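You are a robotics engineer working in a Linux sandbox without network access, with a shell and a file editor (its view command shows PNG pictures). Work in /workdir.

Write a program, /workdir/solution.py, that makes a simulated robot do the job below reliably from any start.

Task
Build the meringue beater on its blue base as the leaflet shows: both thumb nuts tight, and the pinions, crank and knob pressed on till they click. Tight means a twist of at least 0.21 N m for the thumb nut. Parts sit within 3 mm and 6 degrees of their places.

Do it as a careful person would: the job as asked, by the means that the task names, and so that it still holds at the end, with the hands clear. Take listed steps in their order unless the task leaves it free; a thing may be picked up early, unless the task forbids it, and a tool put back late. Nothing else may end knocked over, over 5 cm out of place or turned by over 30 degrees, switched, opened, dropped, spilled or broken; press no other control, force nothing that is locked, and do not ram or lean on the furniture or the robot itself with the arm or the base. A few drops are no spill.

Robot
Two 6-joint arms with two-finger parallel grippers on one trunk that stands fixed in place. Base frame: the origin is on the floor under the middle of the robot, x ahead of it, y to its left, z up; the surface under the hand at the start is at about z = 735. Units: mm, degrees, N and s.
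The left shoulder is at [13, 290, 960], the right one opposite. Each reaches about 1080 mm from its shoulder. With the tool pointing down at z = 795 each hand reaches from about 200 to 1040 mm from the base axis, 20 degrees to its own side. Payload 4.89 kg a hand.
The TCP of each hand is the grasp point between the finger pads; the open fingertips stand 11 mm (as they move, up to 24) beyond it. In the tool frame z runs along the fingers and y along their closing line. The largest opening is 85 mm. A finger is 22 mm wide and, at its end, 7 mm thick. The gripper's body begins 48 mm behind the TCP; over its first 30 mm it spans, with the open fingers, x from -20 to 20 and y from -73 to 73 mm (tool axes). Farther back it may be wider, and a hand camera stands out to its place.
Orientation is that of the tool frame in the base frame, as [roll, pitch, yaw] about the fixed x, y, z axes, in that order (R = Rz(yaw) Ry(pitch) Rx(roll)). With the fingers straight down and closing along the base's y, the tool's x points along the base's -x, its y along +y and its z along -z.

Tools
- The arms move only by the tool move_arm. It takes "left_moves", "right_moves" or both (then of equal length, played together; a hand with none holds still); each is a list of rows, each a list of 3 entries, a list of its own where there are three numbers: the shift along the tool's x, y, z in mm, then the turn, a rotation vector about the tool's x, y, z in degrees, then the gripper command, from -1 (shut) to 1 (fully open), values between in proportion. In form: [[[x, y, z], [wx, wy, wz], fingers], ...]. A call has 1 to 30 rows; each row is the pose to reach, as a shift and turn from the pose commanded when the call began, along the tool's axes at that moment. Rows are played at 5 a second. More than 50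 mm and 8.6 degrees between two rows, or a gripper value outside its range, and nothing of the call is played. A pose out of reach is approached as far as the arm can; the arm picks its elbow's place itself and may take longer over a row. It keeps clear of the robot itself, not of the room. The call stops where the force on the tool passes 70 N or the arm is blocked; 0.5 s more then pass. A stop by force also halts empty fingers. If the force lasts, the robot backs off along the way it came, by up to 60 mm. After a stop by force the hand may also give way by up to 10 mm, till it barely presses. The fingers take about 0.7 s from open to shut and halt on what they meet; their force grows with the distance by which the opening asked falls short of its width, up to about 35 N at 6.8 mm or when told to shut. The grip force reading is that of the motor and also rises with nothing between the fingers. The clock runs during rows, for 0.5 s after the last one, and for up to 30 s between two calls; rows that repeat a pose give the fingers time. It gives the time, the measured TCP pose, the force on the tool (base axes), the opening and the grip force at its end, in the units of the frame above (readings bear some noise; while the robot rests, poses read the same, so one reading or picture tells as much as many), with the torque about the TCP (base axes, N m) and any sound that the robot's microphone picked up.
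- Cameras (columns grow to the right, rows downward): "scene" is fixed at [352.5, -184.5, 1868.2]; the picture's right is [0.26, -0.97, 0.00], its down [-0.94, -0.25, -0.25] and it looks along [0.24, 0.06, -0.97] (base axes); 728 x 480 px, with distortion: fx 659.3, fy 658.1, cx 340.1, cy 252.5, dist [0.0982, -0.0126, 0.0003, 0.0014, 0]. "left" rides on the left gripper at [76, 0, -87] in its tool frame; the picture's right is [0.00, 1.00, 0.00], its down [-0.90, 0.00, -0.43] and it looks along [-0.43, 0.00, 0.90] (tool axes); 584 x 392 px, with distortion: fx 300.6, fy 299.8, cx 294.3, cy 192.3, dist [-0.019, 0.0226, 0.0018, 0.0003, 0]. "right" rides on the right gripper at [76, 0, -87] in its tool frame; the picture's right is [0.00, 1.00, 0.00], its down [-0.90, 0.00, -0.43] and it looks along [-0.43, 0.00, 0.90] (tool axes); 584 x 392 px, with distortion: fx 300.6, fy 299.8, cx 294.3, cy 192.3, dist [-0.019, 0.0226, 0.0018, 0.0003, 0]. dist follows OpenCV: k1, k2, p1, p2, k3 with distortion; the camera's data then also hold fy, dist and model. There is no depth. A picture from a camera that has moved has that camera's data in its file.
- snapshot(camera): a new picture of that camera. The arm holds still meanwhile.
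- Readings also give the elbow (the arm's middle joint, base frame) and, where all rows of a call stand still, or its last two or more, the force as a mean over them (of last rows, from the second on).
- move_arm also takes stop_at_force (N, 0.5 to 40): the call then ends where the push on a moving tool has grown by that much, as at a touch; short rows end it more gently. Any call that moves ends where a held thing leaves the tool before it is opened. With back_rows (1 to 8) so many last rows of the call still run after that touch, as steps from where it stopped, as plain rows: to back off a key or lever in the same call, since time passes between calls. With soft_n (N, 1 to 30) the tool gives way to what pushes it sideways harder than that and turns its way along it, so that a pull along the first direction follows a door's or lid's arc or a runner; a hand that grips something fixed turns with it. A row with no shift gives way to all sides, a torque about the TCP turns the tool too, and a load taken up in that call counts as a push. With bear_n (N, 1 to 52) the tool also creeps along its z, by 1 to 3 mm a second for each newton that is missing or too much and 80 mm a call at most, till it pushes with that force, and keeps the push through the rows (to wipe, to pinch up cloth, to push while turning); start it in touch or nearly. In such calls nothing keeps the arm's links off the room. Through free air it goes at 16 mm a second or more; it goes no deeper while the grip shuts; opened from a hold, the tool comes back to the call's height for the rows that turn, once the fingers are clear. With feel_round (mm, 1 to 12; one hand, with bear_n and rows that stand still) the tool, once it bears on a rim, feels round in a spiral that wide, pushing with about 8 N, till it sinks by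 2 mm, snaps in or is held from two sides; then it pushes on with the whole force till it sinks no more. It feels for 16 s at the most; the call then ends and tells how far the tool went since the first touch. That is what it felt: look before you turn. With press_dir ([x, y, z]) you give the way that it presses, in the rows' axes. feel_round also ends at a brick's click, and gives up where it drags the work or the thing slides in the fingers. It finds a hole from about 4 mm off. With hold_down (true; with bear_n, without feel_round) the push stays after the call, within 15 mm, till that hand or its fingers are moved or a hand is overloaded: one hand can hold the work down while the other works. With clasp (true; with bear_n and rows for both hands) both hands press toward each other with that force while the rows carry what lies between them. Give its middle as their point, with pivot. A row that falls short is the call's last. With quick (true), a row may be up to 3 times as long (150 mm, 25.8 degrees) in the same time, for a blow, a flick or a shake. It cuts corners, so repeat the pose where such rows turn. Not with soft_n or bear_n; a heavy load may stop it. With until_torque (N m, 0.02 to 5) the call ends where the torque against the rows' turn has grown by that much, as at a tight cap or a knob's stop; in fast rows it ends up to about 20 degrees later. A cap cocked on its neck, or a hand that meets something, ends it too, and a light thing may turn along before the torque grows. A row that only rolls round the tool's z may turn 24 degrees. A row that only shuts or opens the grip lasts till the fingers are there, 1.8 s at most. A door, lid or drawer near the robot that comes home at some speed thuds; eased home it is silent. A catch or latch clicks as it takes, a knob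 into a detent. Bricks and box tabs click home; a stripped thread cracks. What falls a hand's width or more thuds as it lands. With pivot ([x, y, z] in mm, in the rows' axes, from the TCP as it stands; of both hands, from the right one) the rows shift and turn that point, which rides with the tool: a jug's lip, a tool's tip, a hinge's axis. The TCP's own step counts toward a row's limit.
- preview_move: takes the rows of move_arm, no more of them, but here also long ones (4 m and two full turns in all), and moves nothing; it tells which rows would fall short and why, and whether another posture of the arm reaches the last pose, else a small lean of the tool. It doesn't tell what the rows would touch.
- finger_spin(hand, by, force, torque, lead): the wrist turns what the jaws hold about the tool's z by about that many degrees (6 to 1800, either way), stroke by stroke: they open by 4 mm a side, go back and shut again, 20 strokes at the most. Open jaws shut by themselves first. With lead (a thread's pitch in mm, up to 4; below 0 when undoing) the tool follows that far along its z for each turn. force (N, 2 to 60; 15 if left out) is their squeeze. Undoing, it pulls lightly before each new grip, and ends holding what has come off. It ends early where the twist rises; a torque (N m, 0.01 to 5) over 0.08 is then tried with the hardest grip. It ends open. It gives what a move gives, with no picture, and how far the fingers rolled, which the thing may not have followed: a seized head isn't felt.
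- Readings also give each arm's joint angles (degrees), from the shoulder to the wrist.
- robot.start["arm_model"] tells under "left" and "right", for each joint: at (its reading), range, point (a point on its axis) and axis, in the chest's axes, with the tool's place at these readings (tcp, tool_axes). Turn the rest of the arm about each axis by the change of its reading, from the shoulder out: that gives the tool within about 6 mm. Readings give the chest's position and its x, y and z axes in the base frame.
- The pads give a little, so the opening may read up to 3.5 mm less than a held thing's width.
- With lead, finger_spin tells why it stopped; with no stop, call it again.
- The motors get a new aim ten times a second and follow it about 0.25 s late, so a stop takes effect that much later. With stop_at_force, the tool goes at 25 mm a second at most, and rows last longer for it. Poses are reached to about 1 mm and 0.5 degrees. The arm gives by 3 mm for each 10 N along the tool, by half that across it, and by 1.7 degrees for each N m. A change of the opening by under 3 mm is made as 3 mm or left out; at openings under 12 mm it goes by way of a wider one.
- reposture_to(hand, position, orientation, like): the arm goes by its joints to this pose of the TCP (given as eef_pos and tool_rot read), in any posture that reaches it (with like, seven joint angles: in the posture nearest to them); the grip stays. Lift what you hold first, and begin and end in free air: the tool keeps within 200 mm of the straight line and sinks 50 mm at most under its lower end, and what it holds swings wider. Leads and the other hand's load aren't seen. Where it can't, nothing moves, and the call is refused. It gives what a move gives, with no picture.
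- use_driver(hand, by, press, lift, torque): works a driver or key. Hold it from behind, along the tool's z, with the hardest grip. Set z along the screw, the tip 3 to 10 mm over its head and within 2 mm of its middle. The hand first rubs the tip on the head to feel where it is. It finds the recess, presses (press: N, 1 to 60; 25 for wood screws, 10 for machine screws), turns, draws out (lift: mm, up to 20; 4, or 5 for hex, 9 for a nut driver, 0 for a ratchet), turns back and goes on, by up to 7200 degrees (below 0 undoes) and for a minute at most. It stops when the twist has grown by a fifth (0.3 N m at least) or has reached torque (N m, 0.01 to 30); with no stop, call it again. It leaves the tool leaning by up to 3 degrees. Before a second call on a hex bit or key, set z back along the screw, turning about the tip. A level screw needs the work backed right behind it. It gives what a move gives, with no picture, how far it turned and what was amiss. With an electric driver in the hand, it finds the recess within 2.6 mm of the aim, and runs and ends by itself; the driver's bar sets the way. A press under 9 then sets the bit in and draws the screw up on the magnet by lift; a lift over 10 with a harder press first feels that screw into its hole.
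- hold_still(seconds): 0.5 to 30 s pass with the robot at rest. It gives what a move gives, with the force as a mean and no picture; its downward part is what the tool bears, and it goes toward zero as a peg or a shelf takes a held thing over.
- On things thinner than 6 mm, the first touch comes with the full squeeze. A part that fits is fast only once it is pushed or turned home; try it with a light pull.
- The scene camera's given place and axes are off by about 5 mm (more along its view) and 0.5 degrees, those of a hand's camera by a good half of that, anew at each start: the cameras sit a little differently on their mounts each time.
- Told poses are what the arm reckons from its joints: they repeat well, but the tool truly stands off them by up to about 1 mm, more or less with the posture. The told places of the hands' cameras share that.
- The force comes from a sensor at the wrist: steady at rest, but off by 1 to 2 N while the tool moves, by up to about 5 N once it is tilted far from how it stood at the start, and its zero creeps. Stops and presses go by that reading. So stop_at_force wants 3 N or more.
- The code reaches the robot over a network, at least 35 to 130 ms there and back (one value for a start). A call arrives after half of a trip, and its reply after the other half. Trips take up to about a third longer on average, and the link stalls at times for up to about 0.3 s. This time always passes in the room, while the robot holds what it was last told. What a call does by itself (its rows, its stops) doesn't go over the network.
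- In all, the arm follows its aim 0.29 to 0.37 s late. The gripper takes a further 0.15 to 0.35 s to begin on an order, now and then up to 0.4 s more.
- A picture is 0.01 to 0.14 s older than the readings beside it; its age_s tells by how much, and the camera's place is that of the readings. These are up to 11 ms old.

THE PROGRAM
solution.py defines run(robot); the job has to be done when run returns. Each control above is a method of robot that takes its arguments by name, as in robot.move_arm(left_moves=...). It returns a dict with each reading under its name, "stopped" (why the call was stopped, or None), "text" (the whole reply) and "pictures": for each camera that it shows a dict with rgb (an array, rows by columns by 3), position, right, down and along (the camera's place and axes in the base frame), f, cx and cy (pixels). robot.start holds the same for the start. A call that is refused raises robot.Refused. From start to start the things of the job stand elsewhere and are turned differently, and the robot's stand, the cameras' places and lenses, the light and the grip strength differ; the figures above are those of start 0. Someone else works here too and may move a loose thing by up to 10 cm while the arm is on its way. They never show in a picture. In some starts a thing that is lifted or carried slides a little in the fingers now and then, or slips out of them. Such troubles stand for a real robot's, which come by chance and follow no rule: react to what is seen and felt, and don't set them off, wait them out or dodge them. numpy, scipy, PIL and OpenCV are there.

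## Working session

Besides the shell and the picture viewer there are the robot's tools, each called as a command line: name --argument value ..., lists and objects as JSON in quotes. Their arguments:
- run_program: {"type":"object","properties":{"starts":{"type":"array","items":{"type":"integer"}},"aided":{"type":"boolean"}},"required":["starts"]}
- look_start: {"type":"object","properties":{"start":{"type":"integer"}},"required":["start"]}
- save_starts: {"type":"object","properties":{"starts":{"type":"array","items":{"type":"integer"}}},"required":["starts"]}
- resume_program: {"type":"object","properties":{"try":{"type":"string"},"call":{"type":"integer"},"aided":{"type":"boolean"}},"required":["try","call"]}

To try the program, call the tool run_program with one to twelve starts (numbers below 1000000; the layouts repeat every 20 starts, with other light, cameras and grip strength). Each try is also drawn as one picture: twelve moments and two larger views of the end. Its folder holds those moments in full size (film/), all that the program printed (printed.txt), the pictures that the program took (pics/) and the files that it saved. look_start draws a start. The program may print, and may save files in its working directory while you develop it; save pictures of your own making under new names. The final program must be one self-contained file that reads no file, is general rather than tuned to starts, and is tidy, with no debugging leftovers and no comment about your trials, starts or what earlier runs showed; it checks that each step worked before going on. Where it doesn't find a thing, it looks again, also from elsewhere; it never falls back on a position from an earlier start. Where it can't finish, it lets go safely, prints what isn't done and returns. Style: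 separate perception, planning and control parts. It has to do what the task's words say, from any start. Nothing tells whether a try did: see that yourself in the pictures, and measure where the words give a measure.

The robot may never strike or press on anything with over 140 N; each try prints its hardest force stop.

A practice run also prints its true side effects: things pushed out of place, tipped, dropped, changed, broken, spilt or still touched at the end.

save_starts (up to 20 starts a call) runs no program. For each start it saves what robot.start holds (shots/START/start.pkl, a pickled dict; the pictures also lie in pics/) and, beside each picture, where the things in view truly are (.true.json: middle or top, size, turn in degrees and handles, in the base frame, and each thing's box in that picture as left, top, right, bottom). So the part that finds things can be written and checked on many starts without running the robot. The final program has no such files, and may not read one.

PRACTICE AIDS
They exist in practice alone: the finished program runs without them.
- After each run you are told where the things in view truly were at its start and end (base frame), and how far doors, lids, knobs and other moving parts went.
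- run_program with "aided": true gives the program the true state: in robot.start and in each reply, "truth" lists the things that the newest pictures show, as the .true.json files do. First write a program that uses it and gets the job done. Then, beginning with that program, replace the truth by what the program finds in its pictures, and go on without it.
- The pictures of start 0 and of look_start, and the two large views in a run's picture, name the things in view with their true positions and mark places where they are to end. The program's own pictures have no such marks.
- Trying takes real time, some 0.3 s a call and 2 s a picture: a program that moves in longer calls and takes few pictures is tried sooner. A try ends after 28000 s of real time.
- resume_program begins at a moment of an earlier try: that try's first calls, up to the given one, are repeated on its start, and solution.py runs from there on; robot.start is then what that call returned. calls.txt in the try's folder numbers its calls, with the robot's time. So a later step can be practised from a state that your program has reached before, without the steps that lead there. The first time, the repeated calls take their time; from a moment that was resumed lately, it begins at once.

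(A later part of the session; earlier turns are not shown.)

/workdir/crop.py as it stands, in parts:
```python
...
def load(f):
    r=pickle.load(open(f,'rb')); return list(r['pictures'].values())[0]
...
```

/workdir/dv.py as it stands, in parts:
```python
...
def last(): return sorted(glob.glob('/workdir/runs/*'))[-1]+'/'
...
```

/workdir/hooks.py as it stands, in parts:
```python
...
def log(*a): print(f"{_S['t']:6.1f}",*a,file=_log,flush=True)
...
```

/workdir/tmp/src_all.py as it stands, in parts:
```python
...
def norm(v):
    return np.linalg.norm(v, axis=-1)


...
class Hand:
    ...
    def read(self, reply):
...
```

```bash
cd /workdir && cat src/35_survey.py
```

```text
# ----------------------------------------------------------------------------
# Perception, part 2: finding the bench and the things on it
# ----------------------------------------------------------------------------

CELL = 2.0
WHOLE_AREA = np.array([(200.0, -760.0), (1300.0, 760.0)])


def ramp(values, low, high):
    return np.clip((values - low) / (high - low), 0, 1)


@lru_cache(maxsize=8)
def colour_layers(picture):
    """How much each pixel has of each colour, judged against the colour of the bench's wood."""
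    red, green, blue = np.moveaxis(np.log(picture.image + 6) - wood_colour(picture), 2, 0)
    cool, fresh = blue - red - 0.16 * ramp(green, 0.25, 0.6), green - red     # sunlit wood looks paler
    blueness = ramp(cool, 0.55, 0.8)
    return {'blue': blueness, 'red': ramp(-fresh, 0.17, 0.3), 'yellow': ramp(fresh - 0.45 * cool, 0.07, 0.15),
            'grey': ramp(cool, 0.2, 0.38) * (1 - blueness), 'foreign': ramp(cool, 0.15, 0.3),
            'glass': picture.ridges / (picture.ridges + 10), 'wood': green, 'rough': green}


def wood_colour(picture):
    """The log colour of the bench in a picture: the median of its warmer pixels."""
    pixels = np.log(picture.image[::3, ::3][picture.unmasked[::3, ::3] > 0] + 6)
    cool, fresh = pixels[:, 2] - pixels[:, 0], pixels[:, 1] - pixels[:, 0]
    warm = (cool < -0.33) & (fresh > -0.45) & (np.abs(fresh - 0.42 * cool) < 0.1)
    return np.median(pixels[warm], axis=0) if warm.sum() > 300 else np.median(pixels, axis=0) + (0.2, 0, -0.3)


def colours_at(pictures, colour, points, bodies):
    """How much of a colour the pictures show at those of the points that they see."""
    return np.concatenate([picture.sample(colour_layers(picture)[colour], picture.project(points)[None])[0]
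                           [picture.visible(points, bodies)] for picture in pictures])


def colour_share(kind, T, pictures, others):
    """How much of the visible skin of a thing at T shows its colour; 1 for kinds that have no clear one."""
    if kind.colour in ('glass', 'rough'):
        return 1.0
    return np.mean([0, *colours_at(pictures, kind.colour, apply(T, kind.shape.skin), [Body(kind, T), *others])])


def likeness(kind, T, pictures, others):
    """The same, but by the colour that shows least where a kind has marks of several."""
    found = [colours_at(pictures, colour, apply(T, points), [Body(kind, T), *others])
             for colour, points in kind.marks.items()]
    return min([values.mean() for values in found if len(values) > 5] or [colour_share(kind, T, pictures, others)])


def cover(picture, points):
    """The pixels within the convex outline of points, with a narrow margin."""
    local = (points - picture.eye) @ picture.camera[:3, :3]
    local, data = local[local[:, 2] > 20], picture.data
    mask = np.zeros((picture.height, picture.width), np.uint8)
    if len(local) > 2:
        pixels = local[:, :2] / local[:, 2:] * (data['f'], data['fy']) + (data['cx'], data['cy'])
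        outline = cv2.convexHull(np.round(pixels).astype(np.int32))
        cv2.polylines(cv2.fillConvexPoly(mask, outline, 1), [outline], True, 1, 3)
    return mask > 0


class Overview:
    """Pictures laid together on level planes over an area of the bench. Rows run along y."""

    def __init__(self, pictures, low, high):
        self.pictures, self.corner = pictures, np.array(low, float)
        self.blocks = np.ceil((high - self.corner) / (4 * CELL)).astype(int)
        self.layers = [colour_layers(picture) for picture in pictures]
        self.heights = [np.where(picture.unmasked > 0, -100, 1000).astype(np.float32) for picture in pictures]

    def point(self, row, column):
        return self.corner + CELL * (np.array([column, row]) + 0.5)

    def confine(self, bench):
        """Leaves out the pixels that show what lies beyond the bench."""
        x, y = np.meshgrid(*np.linspace(bench.low + 15, bench.high - 15, 60).T)
        for picture, heights in zip(self.pictures, self.heights):
            heights[~cover(picture, np.c_[x.ravel(), y.ravel(), np.full(x.size, BENCH_Z)])] = 1000

    def hide(self, body):
        """Notes how high a known body stands at the pixels that show it."""
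        for (picture, heights), lump in product(zip(self.pictures, self.heights), body.kind.shape.lumps):
            if body.kind is not JAR:
                points = apply(body.pose, lump)
                pixels = cover(picture, points)
                heights[pixels] = np.maximum(heights[pixels], points[:, 2].max() - BENCH_Z)

    def plane(self, colour, level, floor=0.0):
        """The mean of a colour over the pictures at a height, and where any picture shows that plane.
        With a floor, only what shows against known things of that height counts."""
        x, y = np.meshgrid(*(self.corner[i] + 4 * CELL * (np.arange(self.blocks[i]) + 0.5) for i in (0, 1)))
        points = np.dstack([x, y, np.full_like(x, BENCH_Z + level)])
        tallest = 200 if level > 60 else 0      # high planes pass in front of most known bodies
        total, weights = 0.0, 1e-6
        for picture, layers, heights in zip(self.pictures, self.layers, self.heights):
            sight = picture.eye - points
            worth = (400 / norm(sight)) ** 2 * unit(sight)[..., 2].clip(0, 1) ** 2
            worth *= sight @ picture.camera[:3, 2] < 0
            pixels, worth = (cv2.resize(grid.astype(np.float32), None, fx=4, fy=4)
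                             for grid in (picture.project(points), worth))
            behind = picture.sample(heights, pixels, cv2.INTER_NEAREST)
            free = picture.contains(pixels) & (behind < max(tallest, floor + 6 * (floor > 0)))
            values = picture.sample(layers[colour], pixels)
            if colour == 'wood':
                values = off_grain(values)
            elif colour == 'rough':
                values, free = against_grain(values), cv2.erode(free.astype(np.uint8), np.ones((5, 3), np.uint8))
            total, weights = total + worth * free * values, weights + worth * free
        return (total / weights).astype(np.float32), weights > 0.02


def off_grain(brightness):
    """How far the brightness departs from that of the wood's grain, which runs down the columns."""
    coarse = cv2.resize(brightness, None, fx=1, fy=0.25, interpolation=cv2.INTER_AREA)
    grain = cv2.resize(median_filter(coarse, size=(15, 1)), brightness.shape[::-1])
    return np.clip((brightness - grain) / 0.2, -1, 1)


def against_grain(brightness):
    """How much the brightness changes along the wood's grain."""
    return ramp(np.abs(cv2.Sobel(brightness, cv2.CV_32F, 0, 1)) / (8 * CELL), 0.004, 0.02)


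@dataclass
class Bench:
    """The corners of the bench's top. Walls may stand at its sides and its back."""
    low: np.ndarray
    high: np.ndarray

    def to_edge(self, points):
        return np.minimum(points[..., :2] - self.low, self.high - points[..., :2]).min(-1)

    def to_walls(self, points):
        return np.minimum(points[..., 1] - self.low[1], (self.high - points[..., :2]).min(-1)) + 8


def find_bench(overview):
    foreign, seen = overview.plane('foreign', 0)
    wood = seen & (foreign < 0.5)
    limits = []
    for axis in (0, 1):
        kept = wood.sum(axis) >= 0.2 * seen.sum(axis)
        runs, _ = label(kept)
        inside = np.flatnonzero(runs == np.bincount(runs, wood.sum(axis) * kept).argmax())
        limits.append(inside[[0, -1]])
    return Bench(*(overview.point(row, column) for column, row in zip(*limits)))


@lru_cache(maxsize=None)
def stencil(kind, rest):
    """Weights that add up the colour on a resting thing and take off the colour round it."""
    halo = 9.0 if kind.colour == 'rough' else 0.0
    reach = norm(apply(rest.pose, kind.shape.skin)[:, :2]).max() + halo + 12
    span = np.arange(-int(reach / CELL), int(reach / CELL) + 1) * CELL
    x, y = np.meshgrid(span, span)
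    body = Body(kind, rest.pose)
    gap = np.min([body.distance(np.c_[x.ravel(), y.ravel(), np.full(x.size, rest.level + dz)], 1.0)
                  for dz in np.linspace(-2, rest.depth, 3 + int(rest.depth / 4))], 0)
    apart = cv2.distanceTransform((gap >= 0.4).reshape(x.shape).astype(np.uint8), cv2.DIST_L2, 5) * CELL
    inside, around = apart <= halo / 2, (apart > halo + 2.5) & (apart < halo + 9)
    return (inside / inside.sum() - around / around.sum()).astype(np.float32)


def candidates(overview, kind, rest, count):
    """Poses at which the colours suggest a thing that rests in the given way, with their scores."""
    plane, _ = overview.plane(kind.colour, rest.level, rest.floor)
    weights = stencil(kind, rest)
    middle = (len(weights) - 1) / 2
    step = np.clip(np.degrees(3.5 / middle), 4, 20)
    turns = np.arange(0, rest.period, step) if rest.period > 60 else [0]
    best, angle = np.full((2, *plane.shape), -1, np.float32), np.zeros((2, *plane.shape))
    for degrees in turns:
        turned = cv2.warpAffine(weights, cv2.getRotationMatrix2D((middle, middle), -degrees, 1), weights.shape)
        score, half = cv2.filter2D(plane, -1, turned, borderType=cv2.BORDER_REPLICATE), int(degrees >= 180)
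        angle[half][score > best[half]] = degrees
        best[half] = np.maximum(best[half], score)
    found, apart = [], max(9, int(middle / 2.5))
    for _ in range(count):
        half, row, column = np.unravel_index(best.argmax(), best.shape)
        T = shift(*overview.point(row, column), BENCH_Z) @ turn(z=angle[half, row, column]) @ rest.pose
        found.append((float(best.max()), T))
        best[half, max(row - apart, 0):row + apart + 1, max(column - apart, 0):column + apart + 1] = -1
    return found


def nearest_pictures(pictures, body, others, count=3):
    """The pictures that show most of a body."""
    skin = apply(body.pose, body.kind.shape.skin[::len(body.kind.shape.skin) // 40 + 1])
    worth = np.array([picture.visible(skin, others).mean() / norm(picture.eye - body.middle) for picture in pictures])
    return [pictures[i] for i in np.argsort(-worth)[:count] if worth[i] > 0.25 * worth.max()]


def resting_freedom(kind, T):
    """How far a thing that rests on the bench may be off a pose. A lying whisk may be propped up."""
    return np.array([4, 4, 1, 3, 3, 6] if kind is WHISK and tilt(T) > 20 else [4, 4, 0.15, 0.1, 0.1, 6])


def settle(kind, T, pictures, others, radius=6.0, turns=(0,), spins=(0,)):
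    """The pose near T at which a thing on the bench best fits the pictures, and its support."""
    fits = []
    for guess in search(kind, T, pictures, others, radius, turns, spins, keep=2):
        fitted = fit([Body(kind, guess)], pictures, resting_freedom(kind, T), others) @ guess
        fits.append((support(kind, fitted, pictures, others), fitted))
    return max(fits, key=lambda result: result[0])


def propped(kind, T, pictures, others):
    """The same for a thing that lies aslant on another one. Its support is docked for that freedom,
    the more so the smaller it is, and where nothing is known to hold it up."""
    low, high = kind.shape.bounds
    slant, options = np.degrees(np.arcsin(np.minimum(15 / (high - low)[:2], 0.4))), [(0, T)]
    for angles in ((0, 0), (slant[1], 0), (-slant[1], 0), (0, slant[0]), (0, -slant[0])):
        guess = T @ about(kind.shape.middle, turn(*angles))
        guess = shift(z=BENCH_Z - apply(guess, kind.shape.skin)[:, 2].min()) @ guess if any(angles) else guess
        guess = search(kind, guess, pictures, others, 6)[0]
        guess = fit([Body(kind, guess)], pictures, np.array([4, 4, 5, 5, 5, 6]), others, (6, 4, 3, 2, 1.5, 1.5)) @ guess
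        skin = apply(guess, kind.shape.skin)
        held_up = any(other.distance(skin, 3).min() < 2.5 for other in others)
        if skin[:, 2].min() > BENCH_Z - 2:
            options.append((support(kind, guess, pictures, others) - (3 if held_up else 10) / kind.shape.size, guess))
    return max(options, key=lambda option: option[0])


def overlaps(body, others):
    """Whether a body would lie in another one, or under the leaning leaflet."""
    for other in others:
        if other.kind is LEAFLET and other.distance(body.middle + np.outer(np.arange(0, 270, 10), UP)).min() < 14:
            return True
        for a, b in ((body, other), (other, body)):
            if (b.distance(apply(a.pose, a.kind.shape.skin), 0) < 0.5).mean() > 0.12:
                return True
    return False


def doubts(kind, rest):
    """How far off its colours may place a resting thing: a radius, level turns, and spins about its axis."""
    if kind.colour == 'rough':
        return 10, np.arange(0, rest.period or 1, 20), (0,)
    if rest.period <= 60:
        return 6, np.arange(0, rest.period or 1, 4), (0,)
    if kind is GEAR:
        return 8, np.arange(-40, 41, 8), np.arange(0, 60, 4)
    if kind in (PINION, NUT):
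        return 6, np.arange(0, 360, 15), np.arange(0, kind.rests[0].period or 1, 8)
    span = np.degrees(16 / (len(stencil(kind, rest)) * CELL))
    return 6, np.linspace(-span, span, 5), (0,)


def detect(overview, kind, others):
    """Scores and poses of things of this kind that the pictures may show, the best first."""
    rough = [(score, T, rest) for rest in kind.rests for score, T in candidates(overview, kind, rest, 6)]
    rough = sorted((item for item in rough if not overlaps(Body(kind, item[1]), others)), key=lambda item: -item[0])
    found = []
    for score, T, rest in rough[:8]:
        pictures = nearest_pictures(overview.pictures, Body(kind, T), others)
        if not pictures or score < 0.5 * rough[0][0] and sum(total > kind.sure for total, _ in found) >= kind.count:
            continue
        backing, T = settle(kind, T, pictures, others, *doubts(kind, rest))
        found.append((score + backing, T))
    return sorted(found, key=lambda item: -item[0])


def detect_fallen(overview, kind, others):
    """The same for a kind that may lie any way up, on the base's plate, or aslant on something."""
    def on_plate(body):
        return any(other.distance(np.array([[*body.middle[:2], BENCH_Z + PLATE_Z]]))[0] < 2
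                   for other in others if other.kind is BASE)

    def merit(result):
        return result[0] + likeness(kind, result[1], pictures, others) / 2

    rough = [(score, Body(kind, T), rest) for rest in kind.landings for score, T in candidates(overview, kind, rest, 4)]
    rough = [(score, body, rest) for score, body, rest in rough if not rest.floor or on_plate(body)]
    found = []
    while rough and len(found) < 4:
        score, first, _ = max(rough, key=lambda item: item[0])
        here = [item for item in rough if norm(item[1].middle - first.middle) < 10 + kind.shape.size / 3]
        rough = [item for item in rough if item not in here and item[0] > 0.25 * score]
        pictures = nearest_pictures(overview.pictures, first, others)
        if pictures:
            fits = [settle(kind, body.pose, pictures, others, *doubts(kind, rest)) for _, body, rest in here]
            fits = sorted(fits, key=merit)[-2:]
            backing, T = max(fits + [propped(kind, T, pictures, others) for _, T in fits], key=merit)
            found.append((min(score + 0.2 * bool(kind.marks), likeness(kind, T, pictures, others) + 0.2) + backing, T))
    return sorted(found, key=lambda item: -item[0])


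def front_evidence(base, pictures, others):
    """Above zero where the white FRONT label shows on the base's -y side, below zero on the other."""
    x, y = (grid.ravel() for grid in np.meshgrid(np.arange(-36, 36.1, 1.5), np.arange(58, 62.6, 1.5)))
    evidence = 0.0
    for side in (-1, 1):
        points, contrasts = apply(base.pose, np.c_[x, side * y, np.full(len(x), 15.0)]), []
        for picture in pictures:
            seen = picture.visible(points, [base] + others)
            red = np.log(picture.sample(picture.image, picture.project(points)[None])[0, :, 0] + 6)
            text, plain = red[seen & (np.abs(x) < 14)], red[seen & (np.abs(x) > 21)]
            if min(len(text), len(plain)) > 30:
                contrasts.append(text.mean() - np.median(plain))
        evidence -= side * (np.median(contrasts) - 0.12 if contrasts else 0)
    return evidence
```

```bash
cd /workdir && ls runs/023_start177 | grep -v '^p[0-9]' ; cat > mv.py <<'E'
import pickle,glob,numpy as np,re,sys
for d in sorted(glob.glob('runs/01[4-9]*')+glob.glob('runs/02[3-9]*')):
    fs=sorted(glob.glob(d+'/p[0-9]*.pkl')); last={}; out=[]
    lg=open(d+'/log.txt').read() if fs else ''
    takes=[(float(m[0]),m[1]) for m in re.findall(r'([\d.]+)   took (\w+)',lg)]
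    for f in fs:
        r=pickle.load(open(f,'rb'))
        for t in r['truth'] or []:
            n=t['name']; c=np.array(t['centre'])
            if n in last and np.linalg.norm((c-last[n][0])[:2])>15 and not any(k in n and tt<r['t'] for tt,k in takes): out.append(f"{n} t{last[n][1]:.0f}-{r['t']:.0f} {np.linalg.norm(c-last[n][0]):.0f}mm")
            last[n]=(c,r['t'])
    print(d[5:],len(takes),out)
E
python3 mv.py
```

```text
calls.txt
film
film.png
log.txt
pics
printed.txt
solution.py
014_start0 18 ['beater whisk t4-4 215mm', 'brass pinion t4-4 199mm', 'thumb nut t4-4 175mm', 'beater whisk t4-6 215mm', 'beater whisk t6-6 215mm', 'brass pinion t4-6 199mm', 'brass pinion t6-6 199mm', 'thumb nut t4-6 175mm', 'thumb nut t6-6 175mm', 'beater whisk t6-8 215mm', 'beater whisk t8-8 215mm', 'brass pinion t6-8 199mm', 'brass pinion t8-8 199mm', 'thumb nut t6-8 175mm', 'thumb nut t8-8 175mm', 'beater whisk t8-15 215mm', 'beater whisk t15-15 215mm', 'brass pinion t8-15 199mm', 'brass pinion t15-15 199mm', 'thumb nut t8-15 175mm', 'thumb nut t15-15 175mm', 'beater whisk t15-17 215mm', 'beater whisk t17-17 215mm', 'brass pinion t15-17 199mm', 'brass pinion t17-17 199mm', 'thumb nut t15-17 175mm', 'thumb nut t17-17 175mm', 'beater whisk t17-19 215mm', 'beater whisk t19-19 215mm', 'brass pinion t17-19 199mm', 'brass pinion t19-19 199mm', 'thumb nut t17-19 175mm', 'thumb nut t19-19 175mm', 'beater whisk t19-52 215mm', 'beater whisk t52-52 215mm', 'brass pinion t19-52 199mm', 'brass pinion t52-52 199mm', 'thumb nut t19-52 175mm', 'thumb nut t52-52 175mm', 'beater whisk t52-56 215mm', 'brass pinion t52-56 199mm', 'brass pinion t56-56 199mm', 'thumb nut t52-56 175mm', 'thumb nut t56-56 175mm', 'beater jar t56-61 50mm', 'brass pinion t56-61 199mm', 'brass pinion t61-61 199mm', 'thumb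 nut t56-61 175mm', 'thumb nut t61-61 175mm', 'beater whisk t67-67 214mm', 'brass pinion t61-67 199mm', 'brass pinion t67-67 199mm', 'thumb nut t61-67 175mm', 'thumb nut t67-67 175mm', 'beater whisk t67-71 214mm', 'brass pinion t67-71 199mm', 'brass pinion t71-71 199mm', 'thumb nut t67-71 175mm', 'thumb nut t71-71 175mm', 'beater whisk t75-75 214mm', 'brass pinion t71-75 199mm', 'brass pinion t75-75 199mm', 'thumb nut t71-75 175mm', 'thumb nut t75-75 175mm', 'beater whisk t75-79 214mm', 'brass pinion t75-79 199mm', 'brass pinion t79-79 199mm', 'thumb nut t75-79 175mm', 'thumb nut t79-79 175mm', 'beater whisk t83-83 214mm', 'brass pinion t79-83 199mm', 'brass pinion t83-83 199mm', 'thumb nut t79-83 175mm', 'thumb nut t83-83 175mm', 'beater whisk t83-87 214mm', 'brass pinion t83-87 199mm', 'brass pinion t87-87 199mm', 'thumb nut t83-87 175mm', 'thumb nut t87-87 175mm', 'brass pinion t87-92 199mm', 'brass pinion t92-92 199mm', 'thumb nut t87-92 175mm', 'thumb nut t92-92 175mm', 'brass pinion t92-104 199mm', 'brass pinion t104-104 199mm', 'thumb nut t92-104 175mm', 'thumb nut t104-104 175mm', 'brass pinion t104-114 199mm', 'brass pinion t114-114 199mm', 'thumb nut t104-114 175mm', 'thumb nut t114-114 175mm', 'brass pinion t114-122 199mm', 'brass pinion t122-122 199mm', 'thumb nut t114-122 175mm', 'thumb nut t122-122 175mm', 'beater whisk t134-134 214mm', 'brass pinion t122-134 199mm', 'brass pinion t134-134 199mm', 'thumb nut t122-134 175mm', 'thumb nut t134-134 175mm', 'beater whisk t134-138 214mm', 'beater whisk t138-138 214mm', 'brass pinion t134-138 199mm', 'brass pinion t138-138 199mm', 'thumb nut t134-138 175mm', 'thumb nut t138-138 175mm', 'beater whisk t138-145 214mm', 'beater whisk t145-145 214mm', 'brass pinion t138-145 199mm', 'brass pinion t145-145 199mm', 'thumb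 nut t138-145 175mm', 'thumb nut t145-145 175mm', 'brass pinion t145-160 199mm', 'brass pinion t160-160 199mm', 'thumb nut t145-160 175mm', 'thumb nut t160-160 175mm', 'brass pinion t160-176 199mm', 'brass pinion t176-176 199mm', 'thumb nut t160-176 175mm', 'thumb nut t176-176 175mm', 'brass pinion t176-181 199mm', 'brass pinion t181-181 199mm', 'thumb nut t176-181 175mm', 'thumb nut t181-181 175mm', 'brass pinion t181-188 199mm', 'brass pinion t188-188 199mm', 'thumb nut t181-188 175mm', 'thumb nut t188-188 175mm', 'brass pinion t188-200 199mm', 'brass pinion t200-200 199mm', 'thumb nut t188-200 175mm', 'thumb nut t200-200 175mm', 'brass pinion t200-204 199mm', 'brass pinion t204-204 199mm', 'thumb nut t200-204 175mm', 'thumb nut t204-204 175mm', 'brass pinion t204-232 199mm', 'brass pinion t232-232 199mm', 'thumb nut t204-232 175mm', 'thumb nut t232-232 175mm', 'brass pinion t232-243 199mm', 'brass pinion t243-243 199mm', 'thumb nut t232-243 175mm', 'thumb nut t243-243 175mm', 'brass pinion t243-247 199mm', 'brass pinion t247-247 199mm', 'thumb nut t243-247 175mm', 'thumb nut t247-247 175mm', 'brass pinion t247-254 199mm', 'brass pinion t254-254 199mm', 'thumb nut t247-254 175mm', 'thumb nut t254-254 175mm', 'brass pinion t254-266 199mm', 'brass pinion t266-266 199mm', 'thumb nut t254-266 175mm', 'thumb nut t266-266 175mm', 'brass pinion t266-268 199mm', 'brass pinion t268-268 199mm', 'thumb nut t266-268 175mm', 'thumb nut t268-268 175mm', 'brass pinion t268-282 199mm', 'brass pinion t282-282 199mm', 'thumb nut t268-282 175mm', 'thumb nut t282-282 175mm', 'brass pinion t282-296 199mm', 'brass pinion t296-296 199mm', 'thumb nut t282-296 175mm', 'thumb nut t296-296 175mm', 'brass pinion t296-300 199mm', 'brass pinion t300-300 199mm', 'thumb nut t296-300 175mm', 'thumb nut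 t300-300 175mm', 'brass pinion t300-304 199mm', 'brass pinion t304-304 199mm', 'thumb nut t300-304 175mm', 'thumb nut t304-304 175mm', 'brass pinion t304-308 199mm', 'brass pinion t308-308 199mm', 'thumb nut t304-308 175mm', 'thumb nut t308-308 175mm', 'brass pinion t308-312 199mm', 'brass pinion t312-312 199mm', 'thumb nut t308-312 175mm', 'thumb nut t312-312 175mm', 'brass pinion t312-316 199mm', 'brass pinion t316-316 199mm', 'thumb nut t312-316 175mm', 'thumb nut t316-316 175mm', 'brass pinion t316-330 199mm', 'brass pinion t330-330 199mm', 'thumb nut t316-330 175mm', 'thumb nut t330-330 175mm', 'brass pinion t330-334 199mm', 'brass pinion t334-334 199mm', 'thumb nut t330-334 175mm', 'thumb nut t334-334 175mm', 'brass pinion t334-341 199mm', 'brass pinion t341-341 199mm', 'thumb nut t334-341 175mm', 'thumb nut t341-341 175mm', 'brass pinion t341-353 199mm', 'brass pinion t353-353 199mm', 'thumb nut t341-353 175mm', 'thumb nut t353-353 175mm', 'brass pinion t353-381 199mm', 'brass pinion t381-381 199mm', 'thumb nut t353-381 175mm', 'thumb nut t381-381 175mm', 'brass pinion t381-386 199mm', 'brass pinion t386-386 199mm', 'thumb nut t381-386 175mm', 'thumb nut t386-386 175mm', 'brass pinion t386-397 199mm', 'brass pinion t397-397 199mm', 'thumb nut t386-397 175mm', 'thumb nut t397-397 175mm', 'brass pinion t397-412 199mm', 'brass pinion t412-412 199mm', 'thumb nut t397-412 175mm', 'thumb nut t412-412 175mm', 'brass pinion t412-415 199mm', 'brass pinion t415-415 199mm', 'thumb nut t412-415 175mm', 'thumb nut t415-415 175mm', 'brass pinion t415-429 199mm', 'brass pinion t429-429 199mm', 'thumb nut t415-429 175mm', 'thumb nut t429-429 175mm', 'brass pinion t429-443 199mm', 'brass pinion t443-443 199mm', 'thumb nut t429-443 175mm', 'thumb nut t443-443 175mm', 'brass pinion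 t443-447 199mm', 'brass pinion t447-447 199mm', 'thumb nut t443-447 175mm', 'thumb nut t447-447 175mm', 'brass pinion t447-454 199mm', 'brass pinion t454-454 199mm', 'thumb nut t447-454 175mm', 'thumb nut t454-454 175mm', 'brass pinion t454-467 199mm', 'brass pinion t467-467 199mm', 'thumb nut t454-467 175mm', 'thumb nut t467-467 175mm', 'brass pinion t467-486 199mm', 'brass pinion t486-486 199mm', 'thumb nut t467-486 175mm', 'thumb nut t486-486 175mm', 'brass pinion t486-490 199mm', 'brass pinion t490-490 199mm', 'thumb nut t486-490 175mm', 'thumb nut t490-490 175mm', 'brass pinion t490-501 199mm', 'brass pinion t501-501 199mm', 'thumb nut t490-501 175mm', 'thumb nut t501-501 175mm', 'brass pinion t501-520 199mm', 'brass pinion t520-520 199mm', 'thumb nut t501-520 175mm', 'thumb nut t520-520 175mm', 'brass pinion t520-534 199mm', 'brass pinion t534-534 199mm', 'thumb nut t520-534 175mm', 'thumb nut t534-534 175mm', 'brass pinion t534-538 199mm', 'brass pinion t538-538 199mm', 'thumb nut t534-538 175mm', 'thumb nut t538-538 175mm', 'brass pinion t538-544 199mm', 'brass pinion t544-544 199mm', 'thumb nut t538-544 175mm', 'thumb nut t544-544 175mm', 'brass pinion t544-548 199mm', 'brass pinion t548-548 199mm', 'thumb nut t544-548 175mm', 'thumb nut t548-548 175mm', 'brass pinion t548-555 199mm', 'brass pinion t555-555 199mm', 'thumb nut t548-555 175mm', 'thumb nut t555-555 175mm', 'brass pinion t555-567 199mm', 'brass pinion t567-567 199mm', 'thumb nut t555-567 175mm', 'thumb nut t567-567 175mm', 'brass pinion t567-571 199mm', 'brass pinion t571-571 199mm', 'thumb nut t567-571 175mm', 'thumb nut t571-571 175mm', 'brass pinion t571-585 199mm', 'brass pinion t585-585 199mm', 'thumb nut t571-585 175mm', 'thumb nut t585-585 175mm', 'brass pinion t585-596 199mm', 'brass pinion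 t596-596 199mm', 'thumb nut t585-596 175mm', 'thumb nut t596-596 175mm', 'brass pinion t596-604 199mm', 'brass pinion t604-604 199mm', 'thumb nut t596-604 175mm', 'thumb nut t604-604 175mm', 'brass pinion t604-612 199mm', 'brass pinion t612-612 199mm', 'thumb nut t604-612 175mm', 'thumb nut t612-612 175mm', 'thumb nut t612-624 175mm', 'thumb nut t624-624 175mm', 'thumb nut t624-627 175mm', 'thumb nut t627-627 175mm', 'thumb nut t627-636 175mm', 'thumb nut t636-636 175mm', 'thumb nut t636-649 175mm', 'thumb nut t649-649 175mm', 'thumb nut t649-664 175mm', 'thumb nut t664-664 175mm', 'thumb nut t664-668 175mm', 'thumb nut t668-668 175mm', 'thumb nut t668-673 175mm', 'thumb nut t673-673 175mm', 'thumb nut t673-678 175mm', 'thumb nut t678-678 175mm', 'thumb nut t678-681 175mm', 'thumb nut t681-681 175mm', 'thumb nut t681-685 175mm', 'thumb nut t685-685 175mm', 'thumb nut t685-697 175mm', 'thumb nut t697-697 175mm', 'thumb nut t697-699 175mm', 'thumb nut t699-699 175mm', 'thumb nut t699-709 175mm', 'thumb nut t709-709 175mm', 'thumb nut t709-713 175mm', 'thumb nut t713-713 175mm', 'thumb nut t713-728 175mm', 'thumb nut t728-728 175mm', 'thumb nut t728-732 175mm', 'thumb nut t732-732 175mm', 'thumb nut t732-736 175mm', 'thumb nut t736-736 175mm', 'thumb nut t736-742 175mm', 'thumb nut t742-742 175mm', 'thumb nut t742-746 175mm', 'thumb nut t746-746 175mm', 'thumb nut t746-754 175mm', 'thumb nut t754-754 175mm', 'thumb nut t754-767 175mm', 'thumb nut t767-767 175mm', 'thumb nut t767-770 175mm', 'thumb nut t770-770 175mm', 'thumb nut t770-780 175mm', 'thumb nut t780-780 175mm', 'thumb nut t780-786 175mm', 'thumb nut t786-786 175mm', 'thumb nut t786-790 175mm', 'thumb nut t790-790 175mm', 'thumb nut t790-795 175mm', 'thumb nut t795-795 175mm', 'thumb nut t795-808 175mm', 'thumb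 nut t808-808 175mm', 'thumb nut t808-810 175mm', 'thumb nut t810-810 175mm', 'thumb nut t810-821 175mm', 'thumb nut t821-821 175mm', 'thumb nut t821-832 175mm', 'thumb nut t832-832 175mm', 'thumb nut t832-836 175mm', 'thumb nut t836-836 175mm', 'thumb nut t836-842 175mm', 'thumb nut t842-842 175mm']
014_start11 11 ['beater whisk t5-5 88mm', 'brass pinion t5-5 459mm', 'thumb nut t5-5 73mm', 'beater whisk t5-7 88mm', 'beater whisk t7-7 88mm', 'brass pinion t5-7 459mm', 'brass pinion t7-7 459mm', 'thumb nut t5-7 73mm', 'thumb nut t7-7 73mm', 'beater whisk t7-9 88mm', 'beater whisk t9-9 88mm', 'brass pinion t7-9 459mm', 'brass pinion t9-9 459mm', 'thumb nut t7-9 73mm', 'thumb nut t9-9 73mm', 'beater whisk t9-15 88mm', 'beater whisk t15-15 88mm', 'brass pinion t9-15 459mm', 'brass pinion t15-15 459mm', 'thumb nut t9-15 73mm', 'thumb nut t15-15 73mm', 'beater whisk t15-17 88mm', 'beater whisk t17-17 88mm', 'brass pinion t15-17 459mm', 'brass pinion t17-17 459mm', 'thumb nut t15-17 73mm', 'thumb nut t17-17 73mm', 'beater whisk t17-19 88mm', 'beater whisk t19-19 88mm', 'brass pinion t17-19 459mm', 'brass pinion t19-19 459mm', 'thumb nut t17-19 73mm', 'thumb nut t19-19 73mm', 'beater whisk t19-53 88mm', 'beater whisk t53-53 88mm', 'brass pinion t19-53 459mm', 'brass pinion t53-53 459mm', 'thumb nut t19-53 73mm', 'thumb nut t53-53 73mm', 'beater whisk t53-57 88mm', 'beater whisk t57-57 88mm', 'brass pinion t53-57 459mm', 'brass pinion t57-57 459mm', 'thumb nut t53-57 73mm', 'thumb nut t57-57 73mm', 'beater whisk t57-62 88mm', 'beater whisk t62-62 88mm', 'brass pinion t57-62 459mm', 'brass pinion t62-62 459mm', 'thumb nut t57-62 73mm', 'thumb nut t62-62 73mm', 'beater whisk t62-64 88mm', 'beater whisk t64-64 88mm', 'brass pinion t62-64 459mm', 'brass pinion t64-64 459mm', 'thumb nut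 t62-64 73mm', 'thumb nut t64-64 73mm', 'beater whisk t64-68 88mm', 'beater whisk t68-68 88mm', 'brass pinion t64-68 459mm', 'brass pinion t68-68 459mm', 'thumb nut t64-68 73mm', 'thumb nut t68-68 73mm', 'beater whisk t68-71 88mm', 'beater whisk t71-71 88mm', 'brass pinion t68-71 459mm', 'brass pinion t71-71 459mm', 'thumb nut t68-71 73mm', 'thumb nut t71-71 73mm', 'beater whisk t71-78 88mm', 'beater whisk t78-78 88mm', 'brass pinion t71-78 459mm', 'brass pinion t78-78 459mm', 'thumb nut t71-78 73mm', 'thumb nut t78-78 73mm', 'beater whisk t78-80 88mm', 'beater whisk t80-80 88mm', 'brass pinion t78-80 459mm', 'brass pinion t80-80 459mm', 'thumb nut t78-80 73mm', 'thumb nut t80-80 73mm', 'beater whisk t80-82 88mm', 'beater whisk t82-82 88mm', 'brass pinion t80-82 459mm', 'brass pinion t82-82 459mm', 'thumb nut t80-82 73mm', 'thumb nut t82-82 73mm', 'beater whisk t82-89 88mm', 'beater whisk t89-89 88mm', 'brass pinion t82-89 459mm', 'brass pinion t89-89 459mm', 'thumb nut t82-89 73mm', 'thumb nut t89-89 73mm', 'beater whisk t89-91 88mm', 'beater whisk t91-91 88mm', 'brass pinion t89-91 459mm', 'brass pinion t91-91 459mm', 'thumb nut t89-91 73mm', 'thumb nut t91-91 73mm', 'beater whisk t91-93 88mm', 'beater whisk t93-93 88mm', 'brass pinion t91-93 459mm', 'brass pinion t93-93 459mm', 'thumb nut t91-93 73mm', 'thumb nut t93-93 73mm', 'beater whisk t93-106 88mm', 'beater whisk t106-106 88mm', 'brass pinion t93-106 459mm', 'brass pinion t106-106 459mm', 'thumb nut t93-106 73mm', 'thumb nut t106-106 73mm', 'beater whisk t106-109 88mm', 'beater whisk t109-109 88mm', 'brass pinion t106-109 459mm', 'brass pinion t109-109 459mm', 'thumb nut t106-109 73mm', 'thumb nut t109-109 73mm', 'beater whisk t109-113 88mm', 'beater whisk t113-113 88mm', 'brass pinion t109-113 459mm', 'brass pinion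 t113-113 459mm', 'thumb nut t109-113 73mm', 'thumb nut t113-113 73mm', 'beater whisk t113-116 88mm', 'beater whisk t116-116 88mm', 'brass pinion t113-116 459mm', 'brass pinion t116-116 459mm', 'thumb nut t113-116 73mm', 'thumb nut t116-116 73mm', 'beater whisk t116-121 88mm', 'beater whisk t121-121 88mm', 'brass pinion t116-121 459mm', 'brass pinion t121-121 459mm', 'thumb nut t116-121 73mm', 'thumb nut t121-121 73mm', 'beater whisk t121-123 88mm', 'beater whisk t123-123 88mm', 'brass pinion t121-123 459mm', 'brass pinion t123-123 459mm', 'thumb nut t121-123 73mm', 'thumb nut t123-123 73mm', 'beater whisk t123-128 88mm', 'beater whisk t128-128 88mm', 'brass pinion t123-128 459mm', 'brass pinion t128-128 459mm', 'thumb nut t123-128 73mm', 'thumb nut t128-128 73mm', 'beater whisk t128-130 88mm', 'beater whisk t130-130 88mm', 'brass pinion t128-130 459mm', 'brass pinion t130-130 459mm', 'thumb nut t128-130 73mm', 'thumb nut t130-130 73mm', 'beater whisk t130-136 88mm', 'beater whisk t136-136 88mm', 'brass pinion t130-136 459mm', 'brass pinion t136-136 459mm', 'thumb nut t130-136 73mm', 'thumb nut t136-136 73mm', 'beater whisk t136-138 88mm', 'beater whisk t138-138 88mm', 'brass pinion t136-138 459mm', 'brass pinion t138-138 459mm', 'thumb nut t136-138 73mm', 'thumb nut t138-138 73mm', 'beater whisk t138-140 88mm', 'beater whisk t140-140 88mm', 'brass pinion t138-140 459mm', 'brass pinion t140-140 459mm', 'thumb nut t138-140 73mm', 'thumb nut t140-140 73mm', 'beater whisk t140-148 88mm', 'beater whisk t148-148 88mm', 'brass pinion t140-148 459mm', 'brass pinion t148-148 459mm', 'thumb nut t140-148 73mm', 'thumb nut t148-148 73mm', 'beater whisk t148-150 88mm', 'beater whisk t150-150 88mm', 'brass pinion t148-150 459mm', 'brass pinion t150-150 459mm', 'thumb nut t148-150 73mm',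 'thumb nut t150-150 73mm', 'beater whisk t150-152 88mm', 'beater whisk t152-152 88mm', 'brass pinion t150-152 459mm', 'brass pinion t152-152 459mm', 'thumb nut t150-152 73mm', 'thumb nut t152-152 73mm', 'beater whisk t152-166 88mm', 'beater whisk t166-166 88mm', 'brass pinion t152-166 459mm', 'brass pinion t166-166 459mm', 'thumb nut t152-166 73mm', 'thumb nut t166-166 73mm', 'beater whisk t166-167 88mm', 'beater whisk t167-167 88mm', 'brass pinion t166-167 459mm', 'brass pinion t167-167 459mm', 'thumb nut t166-167 73mm', 'thumb nut t167-167 73mm', 'beater whisk t167-171 88mm', 'beater whisk t171-171 88mm', 'brass pinion t167-171 459mm', 'brass pinion t171-171 459mm', 'thumb nut t167-171 73mm', 'thumb nut t171-171 73mm', 'beater whisk t171-174 88mm', 'beater whisk t174-174 88mm', 'brass pinion t171-174 459mm', 'brass pinion t174-174 459mm', 'thumb nut t171-174 73mm', 'thumb nut t174-174 73mm', 'beater whisk t174-179 88mm', 'beater whisk t179-179 88mm', 'brass pinion t174-179 459mm', 'brass pinion t179-179 459mm', 'thumb nut t174-179 73mm', 'thumb nut t179-179 73mm', 'beater whisk t179-181 88mm', 'beater whisk t181-181 88mm', 'brass pinion t179-181 459mm', 'brass pinion t181-181 459mm', 'thumb nut t179-181 73mm', 'thumb nut t181-181 73mm', 'beater whisk t181-186 88mm', 'beater whisk t186-186 88mm', 'brass pinion t181-186 459mm', 'brass pinion t186-186 459mm', 'thumb nut t181-186 73mm', 'thumb nut t186-186 73mm', 'beater whisk t186-189 88mm', 'beater whisk t189-189 88mm', 'brass pinion t186-189 459mm', 'brass pinion t189-189 459mm', 'thumb nut t186-189 73mm', 'thumb nut t189-189 73mm', 'beater whisk t189-199 88mm', 'beater whisk t199-199 88mm', 'brass pinion t189-199 459mm', 'brass pinion t199-199 459mm', 'thumb nut t189-199 73mm', 'thumb nut t199-199 73mm', 'beater whisk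 t199-203 88mm', 'beater whisk t203-203 88mm', 'brass pinion t199-203 459mm', 'brass pinion t203-203 459mm', 'thumb nut t199-203 73mm', 'thumb nut t203-203 73mm', 'beater whisk t203-209 88mm', 'beater whisk t209-209 88mm', 'brass pinion t203-209 459mm', 'brass pinion t209-209 459mm', 'thumb nut t203-209 73mm', 'thumb nut t209-209 73mm', 'beater whisk t209-213 88mm', 'beater whisk t213-213 88mm', 'brass pinion t209-213 459mm', 'brass pinion t213-213 459mm', 'thumb nut t209-213 73mm', 'thumb nut t213-213 73mm', 'beater whisk t213-220 88mm', 'beater whisk t220-220 88mm', 'brass pinion t213-220 459mm', 'brass pinion t220-220 459mm', 'thumb nut t213-220 73mm', 'thumb nut t220-220 73mm', 'beater whisk t220-240 88mm', 'beater whisk t240-240 88mm', 'brass pinion t220-240 459mm', 'brass pinion t240-240 459mm', 'thumb nut t220-240 73mm', 'thumb nut t240-240 73mm', 'beater whisk t240-245 88mm', 'beater whisk t245-245 88mm', 'brass pinion t240-245 459mm', 'brass pinion t245-245 459mm', 'thumb nut t240-245 73mm', 'thumb nut t245-245 73mm', 'beater whisk t245-254 88mm', 'beater whisk t254-254 88mm', 'brass pinion t245-254 459mm', 'brass pinion t254-254 459mm', 'thumb nut t245-254 73mm', 'thumb nut t254-254 73mm', 'beater whisk t254-258 88mm', 'beater whisk t258-258 88mm', 'brass pinion t254-258 459mm', 'brass pinion t258-258 459mm', 'thumb nut t254-258 73mm', 'thumb nut t258-258 73mm', 'beater whisk t258-268 88mm', 'beater whisk t268-268 88mm', 'brass pinion t258-268 459mm', 'brass pinion t268-268 459mm', 'thumb nut t258-268 73mm', 'thumb nut t268-268 73mm', 'beater whisk t268-288 88mm', 'beater whisk t288-288 88mm', 'brass pinion t268-288 459mm', 'brass pinion t288-288 459mm', 'thumb nut t268-288 73mm', 'thumb nut t288-288 73mm', 'beater whisk t288-293 88mm', 'beater whisk t293-293 88mm',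 'brass pinion t288-293 459mm', 'brass pinion t293-293 459mm', 'thumb nut t288-293 73mm', 'thumb nut t293-293 73mm', 'beater whisk t293-297 88mm', 'beater whisk t297-297 88mm', 'brass pinion t293-297 459mm', 'brass pinion t297-297 459mm', 'thumb nut t293-297 73mm', 'thumb nut t297-297 73mm', 'beater whisk t297-301 88mm', 'beater whisk t301-301 88mm', 'brass pinion t297-301 459mm', 'brass pinion t301-301 459mm', 'thumb nut t297-301 73mm', 'thumb nut t301-301 73mm', 'beater whisk t301-311 88mm', 'beater whisk t311-311 88mm', 'brass pinion t301-311 459mm', 'brass pinion t311-311 459mm', 'thumb nut t301-311 73mm', 'thumb nut t311-311 73mm', 'beater whisk t311-333 88mm', 'beater whisk t333-333 88mm', 'brass pinion t311-333 459mm', 'brass pinion t333-333 459mm', 'thumb nut t311-333 73mm', 'thumb nut t333-333 73mm', 'beater whisk t333-337 88mm', 'beater whisk t337-337 88mm', 'brass pinion t333-337 459mm', 'brass pinion t337-337 459mm', 'thumb nut t333-337 73mm', 'thumb nut t337-337 73mm', 'beater whisk t337-347 88mm', 'beater whisk t347-347 88mm', 'brass pinion t337-347 459mm', 'brass pinion t347-347 459mm', 'thumb nut t337-347 73mm', 'thumb nut t347-347 73mm', 'beater whisk t347-351 88mm', 'beater whisk t351-351 88mm', 'brass pinion t347-351 459mm', 'brass pinion t351-351 459mm', 'thumb nut t347-351 73mm', 'thumb nut t351-351 73mm', 'beater whisk t351-356 88mm', 'beater whisk t356-356 88mm', 'brass pinion t351-356 459mm', 'brass pinion t356-356 459mm', 'thumb nut t351-356 73mm', 'thumb nut t356-356 73mm', 'beater whisk t356-368 88mm', 'beater whisk t368-368 88mm', 'brass pinion t356-368 459mm', 'brass pinion t368-368 459mm', 'thumb nut t356-368 73mm', 'thumb nut t368-368 73mm', 'beater whisk t368-377 88mm', 'beater whisk t377-377 88mm', 'brass pinion t368-377 459mm', 'brass pinion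 t377-377 459mm', 'thumb nut t368-377 73mm', 'thumb nut t377-377 73mm', 'beater whisk t377-385 88mm', 'beater whisk t385-385 88mm', 'brass pinion t377-385 459mm', 'brass pinion t385-385 459mm', 'thumb nut t377-385 73mm', 'thumb nut t385-385 73mm', 'beater whisk t385-398 88mm', 'beater whisk t398-398 88mm', 'brass pinion t385-398 459mm', 'brass pinion t398-398 459mm', 'thumb nut t385-398 73mm', 'thumb nut t398-398 73mm', 'beater whisk t398-402 88mm', 'beater whisk t402-402 88mm', 'brass pinion t398-402 459mm', 'brass pinion t402-402 459mm', 'thumb nut t398-402 73mm', 'thumb nut t402-402 73mm', 'beater whisk t402-406 88mm', 'beater whisk t406-406 88mm', 'brass pinion t402-406 459mm', 'brass pinion t406-406 459mm', 'thumb nut t402-406 73mm', 'thumb nut t406-406 73mm', 'beater whisk t406-418 88mm', 'beater whisk t418-418 88mm', 'brass pinion t406-418 459mm', 'brass pinion t418-418 459mm', 'thumb nut t406-418 73mm', 'thumb nut t418-418 73mm', 'beater whisk t418-423 88mm', 'beater whisk t423-423 88mm', 'brass pinion t418-423 459mm', 'brass pinion t423-423 459mm', 'thumb nut t418-423 73mm', 'thumb nut t423-423 73mm', 'beater whisk t423-450 88mm', 'beater whisk t450-450 88mm', 'brass pinion t423-450 459mm', 'brass pinion t450-450 459mm', 'thumb nut t423-450 73mm', 'thumb nut t450-450 73mm', 'beater whisk t450-463 88mm', 'beater whisk t463-463 88mm', 'brass pinion t450-463 459mm', 'brass pinion t463-463 459mm', 'thumb nut t450-463 73mm', 'thumb nut t463-463 73mm', 'beater whisk t463-467 88mm', 'beater whisk t467-467 88mm', 'brass pinion t463-467 459mm', 'brass pinion t467-467 459mm', 'thumb nut t463-467 73mm', 'thumb nut t467-467 73mm', 'beater whisk t467-474 88mm', 'beater whisk t474-474 88mm', 'brass pinion t467-474 459mm', 'brass pinion t474-474 459mm', 'thumb nut t467-474 73mm',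 'thumb nut t474-474 73mm', 'beater whisk t474-488 88mm', 'beater whisk t488-488 88mm', 'brass pinion t474-488 459mm', 'brass pinion t488-488 459mm', 'thumb nut t474-488 73mm', 'thumb nut t488-488 73mm', 'beater whisk t488-504 88mm', 'beater whisk t504-504 88mm', 'brass pinion t488-504 459mm', 'brass pinion t504-504 459mm', 'thumb nut t488-504 73mm', 'thumb nut t504-504 73mm', 'beater whisk t504-509 88mm', 'beater whisk t509-509 88mm', 'brass pinion t504-509 459mm', 'brass pinion t509-509 459mm', 'thumb nut t504-509 73mm', 'thumb nut t509-509 73mm', 'beater whisk t509-518 88mm', 'beater whisk t518-518 88mm', 'brass pinion t509-518 459mm', 'brass pinion t518-518 459mm', 'thumb nut t509-518 73mm', 'thumb nut t518-518 73mm', 'beater whisk t518-532 88mm', 'beater whisk t532-532 88mm', 'brass pinion t518-532 459mm', 'brass pinion t532-532 459mm', 'thumb nut t518-532 73mm', 'thumb nut t532-532 73mm', 'beater whisk t532-534 88mm', 'beater whisk t534-534 88mm', 'brass pinion t532-534 459mm', 'brass pinion t534-534 459mm', 'thumb nut t532-534 73mm', 'thumb nut t534-534 73mm', 'beater whisk t534-550 88mm', 'beater whisk t550-550 88mm', 'brass pinion t534-550 459mm', 'brass pinion t550-550 459mm', 'thumb nut t534-550 73mm', 'thumb nut t550-550 73mm', 'beater whisk t550-567 88mm', 'beater whisk t567-567 88mm', 'brass pinion t550-567 459mm', 'brass pinion t567-567 459mm', 'thumb nut t550-567 73mm', 'thumb nut t567-567 73mm', 'beater whisk t567-571 88mm', 'beater whisk t571-571 88mm', 'brass pinion t567-571 459mm', 'brass pinion t571-571 459mm', 'thumb nut t567-571 73mm', 'thumb nut t571-571 73mm', 'beater whisk t571-578 88mm', 'beater whisk t578-578 88mm', 'brass pinion t571-578 459mm', 'brass pinion t578-578 459mm', 'thumb nut t571-578 73mm', 'thumb nut t578-578 73mm', 'brass pinion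 t578-591 459mm', 'brass pinion t591-591 459mm', 'thumb nut t578-591 73mm', 'thumb nut t591-591 73mm', 'brass pinion t591-595 459mm', 'brass pinion t595-595 459mm', 'thumb nut t591-595 73mm', 'thumb nut t595-595 73mm', 'brass pinion t595-608 459mm', 'brass pinion t608-608 459mm', 'thumb nut t595-608 73mm', 'thumb nut t608-608 73mm', 'brass pinion t608-617 459mm', 'brass pinion t617-617 459mm', 'thumb nut t608-617 73mm', 'thumb nut t617-617 73mm', 'brass pinion t617-621 459mm', 'brass pinion t621-621 459mm', 'thumb nut t617-621 73mm', 'thumb nut t621-621 73mm', 'brass pinion t621-628 459mm', 'brass pinion t628-628 459mm', 'thumb nut t621-628 73mm', 'thumb nut t628-628 73mm', 'brass pinion t628-643 459mm', 'brass pinion t643-643 459mm', 'thumb nut t628-643 73mm', 'thumb nut t643-643 73mm', 'brass pinion t643-646 459mm', 'brass pinion t646-646 459mm', 'thumb nut t643-646 73mm', 'thumb nut t646-646 73mm', 'brass pinion t646-670 459mm', 'brass pinion t670-670 459mm', 'thumb nut t646-670 73mm', 'thumb nut t670-670 73mm', 'brass pinion t670-684 459mm', 'brass pinion t684-684 459mm', 'thumb nut t670-684 73mm', 'thumb nut t684-684 73mm', 'brass pinion t684-688 459mm', 'brass pinion t688-688 459mm', 'thumb nut t684-688 73mm', 'thumb nut t688-688 73mm', 'brass pinion t688-696 459mm', 'brass pinion t696-696 459mm', 'thumb nut t688-696 73mm', 'thumb nut t696-696 73mm', 'thumb nut t696-709 73mm', 'thumb nut t709-709 73mm', 'thumb nut t709-711 73mm', 'thumb nut t711-711 73mm', 'thumb nut t711-721 73mm', 'thumb nut t721-721 73mm', 'thumb nut t721-724 73mm', 'thumb nut t724-724 73mm', 'thumb nut t724-739 73mm', 'thumb nut t739-739 73mm', 'thumb nut t739-746 73mm', 'thumb nut t746-746 73mm', 'thumb nut t746-750 73mm', 'thumb nut t750-750 73mm', 'thumb nut t750-755 73mm', 'thumb nut t755-755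 73mm', 'thumb nut t755-759 73mm', 'thumb nut t759-759 73mm', 'thumb nut t759-763 73mm', 'thumb nut t763-763 73mm', 'thumb nut t763-767 73mm', 'thumb nut t767-767 73mm', 'thumb nut t767-772 73mm', 'thumb nut t772-772 73mm', 'thumb nut t772-774 73mm', 'thumb nut t774-774 73mm', 'thumb nut t774-784 73mm', 'thumb nut t784-784 73mm', 'thumb nut t784-797 73mm', 'thumb nut t797-797 73mm', 'thumb nut t797-800 73mm', 'thumb nut t800-800 73mm']
< truncated lines 10-40 >
...t1156-1156 339mm', 'thumb nut t1156-1158 339mm', 'thumb nut t1158-1158 339mm', 'thumb nut t1158-1160 339mm', 'thumb nut t1160-1160 339mm', 'thumb nut t1160-1168 339mm', 'thumb nut t1168-1168 339mm', 'thumb nut t1168-1170 339mm', 'thumb nut t1170-1170 339mm', 'thumb nut t1170-1173 339mm', 'thumb nut t1173-1173 339mm', 'thumb nut t1173-1212 339mm', 'thumb nut t1212-1212 339mm', 'thumb nut t1212-1214 339mm', 'thumb nut t1214-1214 339mm', 'thumb nut t1214-1216 339mm', 'thumb nut t1216-1216 339mm', 'thumb nut t1216-1227 339mm', 'thumb nut t1227-1227 339mm', 'thumb nut t1227-1229 339mm', 'thumb nut t1229-1229 339mm', 'thumb nut t1229-1231 339mm', 'thumb nut t1231-1231 339mm', 'thumb nut t1231-1261 339mm', 'thumb nut t1261-1261 339mm', 'thumb nut t1261-1265 339mm', 'thumb nut t1265-1265 339mm', 'thumb nut t1265-1267 339mm', 'thumb nut t1267-1267 339mm', 'thumb nut t1267-1274 339mm', 'thumb nut t1274-1274 339mm', 'thumb nut t1274-1276 339mm', 'thumb nut t1276-1276 339mm', 'thumb nut t1276-1280 339mm', 'thumb nut t1280-1280 339mm', 'thumb nut t1280-1313 339mm', 'thumb nut t1313-1313 339mm', 'thumb nut t1313-1316 339mm', 'thumb nut t1316-1316 339mm', 'thumb nut t1316-1344 339mm', 'thumb nut t1344-1344 339mm', 'thumb nut t1344-1347 339mm', 'thumb nut t1347-1347 339mm', 'thumb nut t1347-1349 339mm', 'thumb nut t1349-1349 339mm',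 'thumb nut t1349-1355 339mm', 'thumb nut t1355-1355 339mm', 'thumb nut t1355-1359 339mm', 'thumb nut t1359-1359 339mm', 'thumb nut t1359-1362 339mm', 'thumb nut t1362-1362 339mm', 'thumb nut t1362-1405 339mm', 'thumb nut t1405-1405 339mm', 'thumb nut t1405-1418 339mm', 'thumb nut t1418-1418 339mm', 'thumb nut t1418-1451 339mm', 'thumb nut t1451-1451 339mm', 'thumb nut t1451-1453 339mm', 'thumb nut t1453-1453 339mm', 'thumb nut t1453-1455 339mm', 'thumb nut t1455-1455 339mm', 'thumb nut t1455-1464 339mm', 'thumb nut t1464-1464 339mm', 'thumb nut t1464-1466 339mm', 'thumb nut t1466-1466 339mm', 'thumb nut t1466-1468 339mm', 'thumb nut t1468-1468 339mm', 'thumb nut t1468-1498 339mm', 'thumb nut t1498-1498 339mm', 'thumb nut t1498-1500 339mm', 'thumb nut t1500-1500 339mm', 'thumb nut t1500-1502 339mm', 'thumb nut t1502-1502 339mm', 'thumb nut t1502-1511 339mm', 'thumb nut t1511-1511 339mm', 'thumb nut t1511-1513 339mm', 'thumb nut t1513-1513 339mm', 'thumb nut t1513-1515 339mm', 'thumb nut t1515-1515 339mm', 'thumb nut t1515-1557 339mm', 'thumb nut t1557-1557 339mm', 'thumb nut t1557-1568 339mm', 'thumb nut t1568-1568 339mm', 'thumb nut t1568-1595 339mm', 'thumb nut t1595-1595 339mm', 'thumb nut t1595-1599 339mm', 'thumb nut t1599-1599 339mm', 'thumb nut t1599-1602 339mm', 'thumb nut t1602-1602 339mm', 'thumb nut t1602-1612 339mm', 'thumb nut t1612-1612 339mm', 'thumb nut t1612-1636 339mm', 'thumb nut t1636-1636 339mm', 'thumb nut t1636-1640 339mm', 'thumb nut t1640-1640 339mm', 'thumb nut t1640-1662 339mm', 'thumb nut t1662-1662 339mm', 'thumb nut t1662-1665 339mm', 'thumb nut t1665-1665 339mm']
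```

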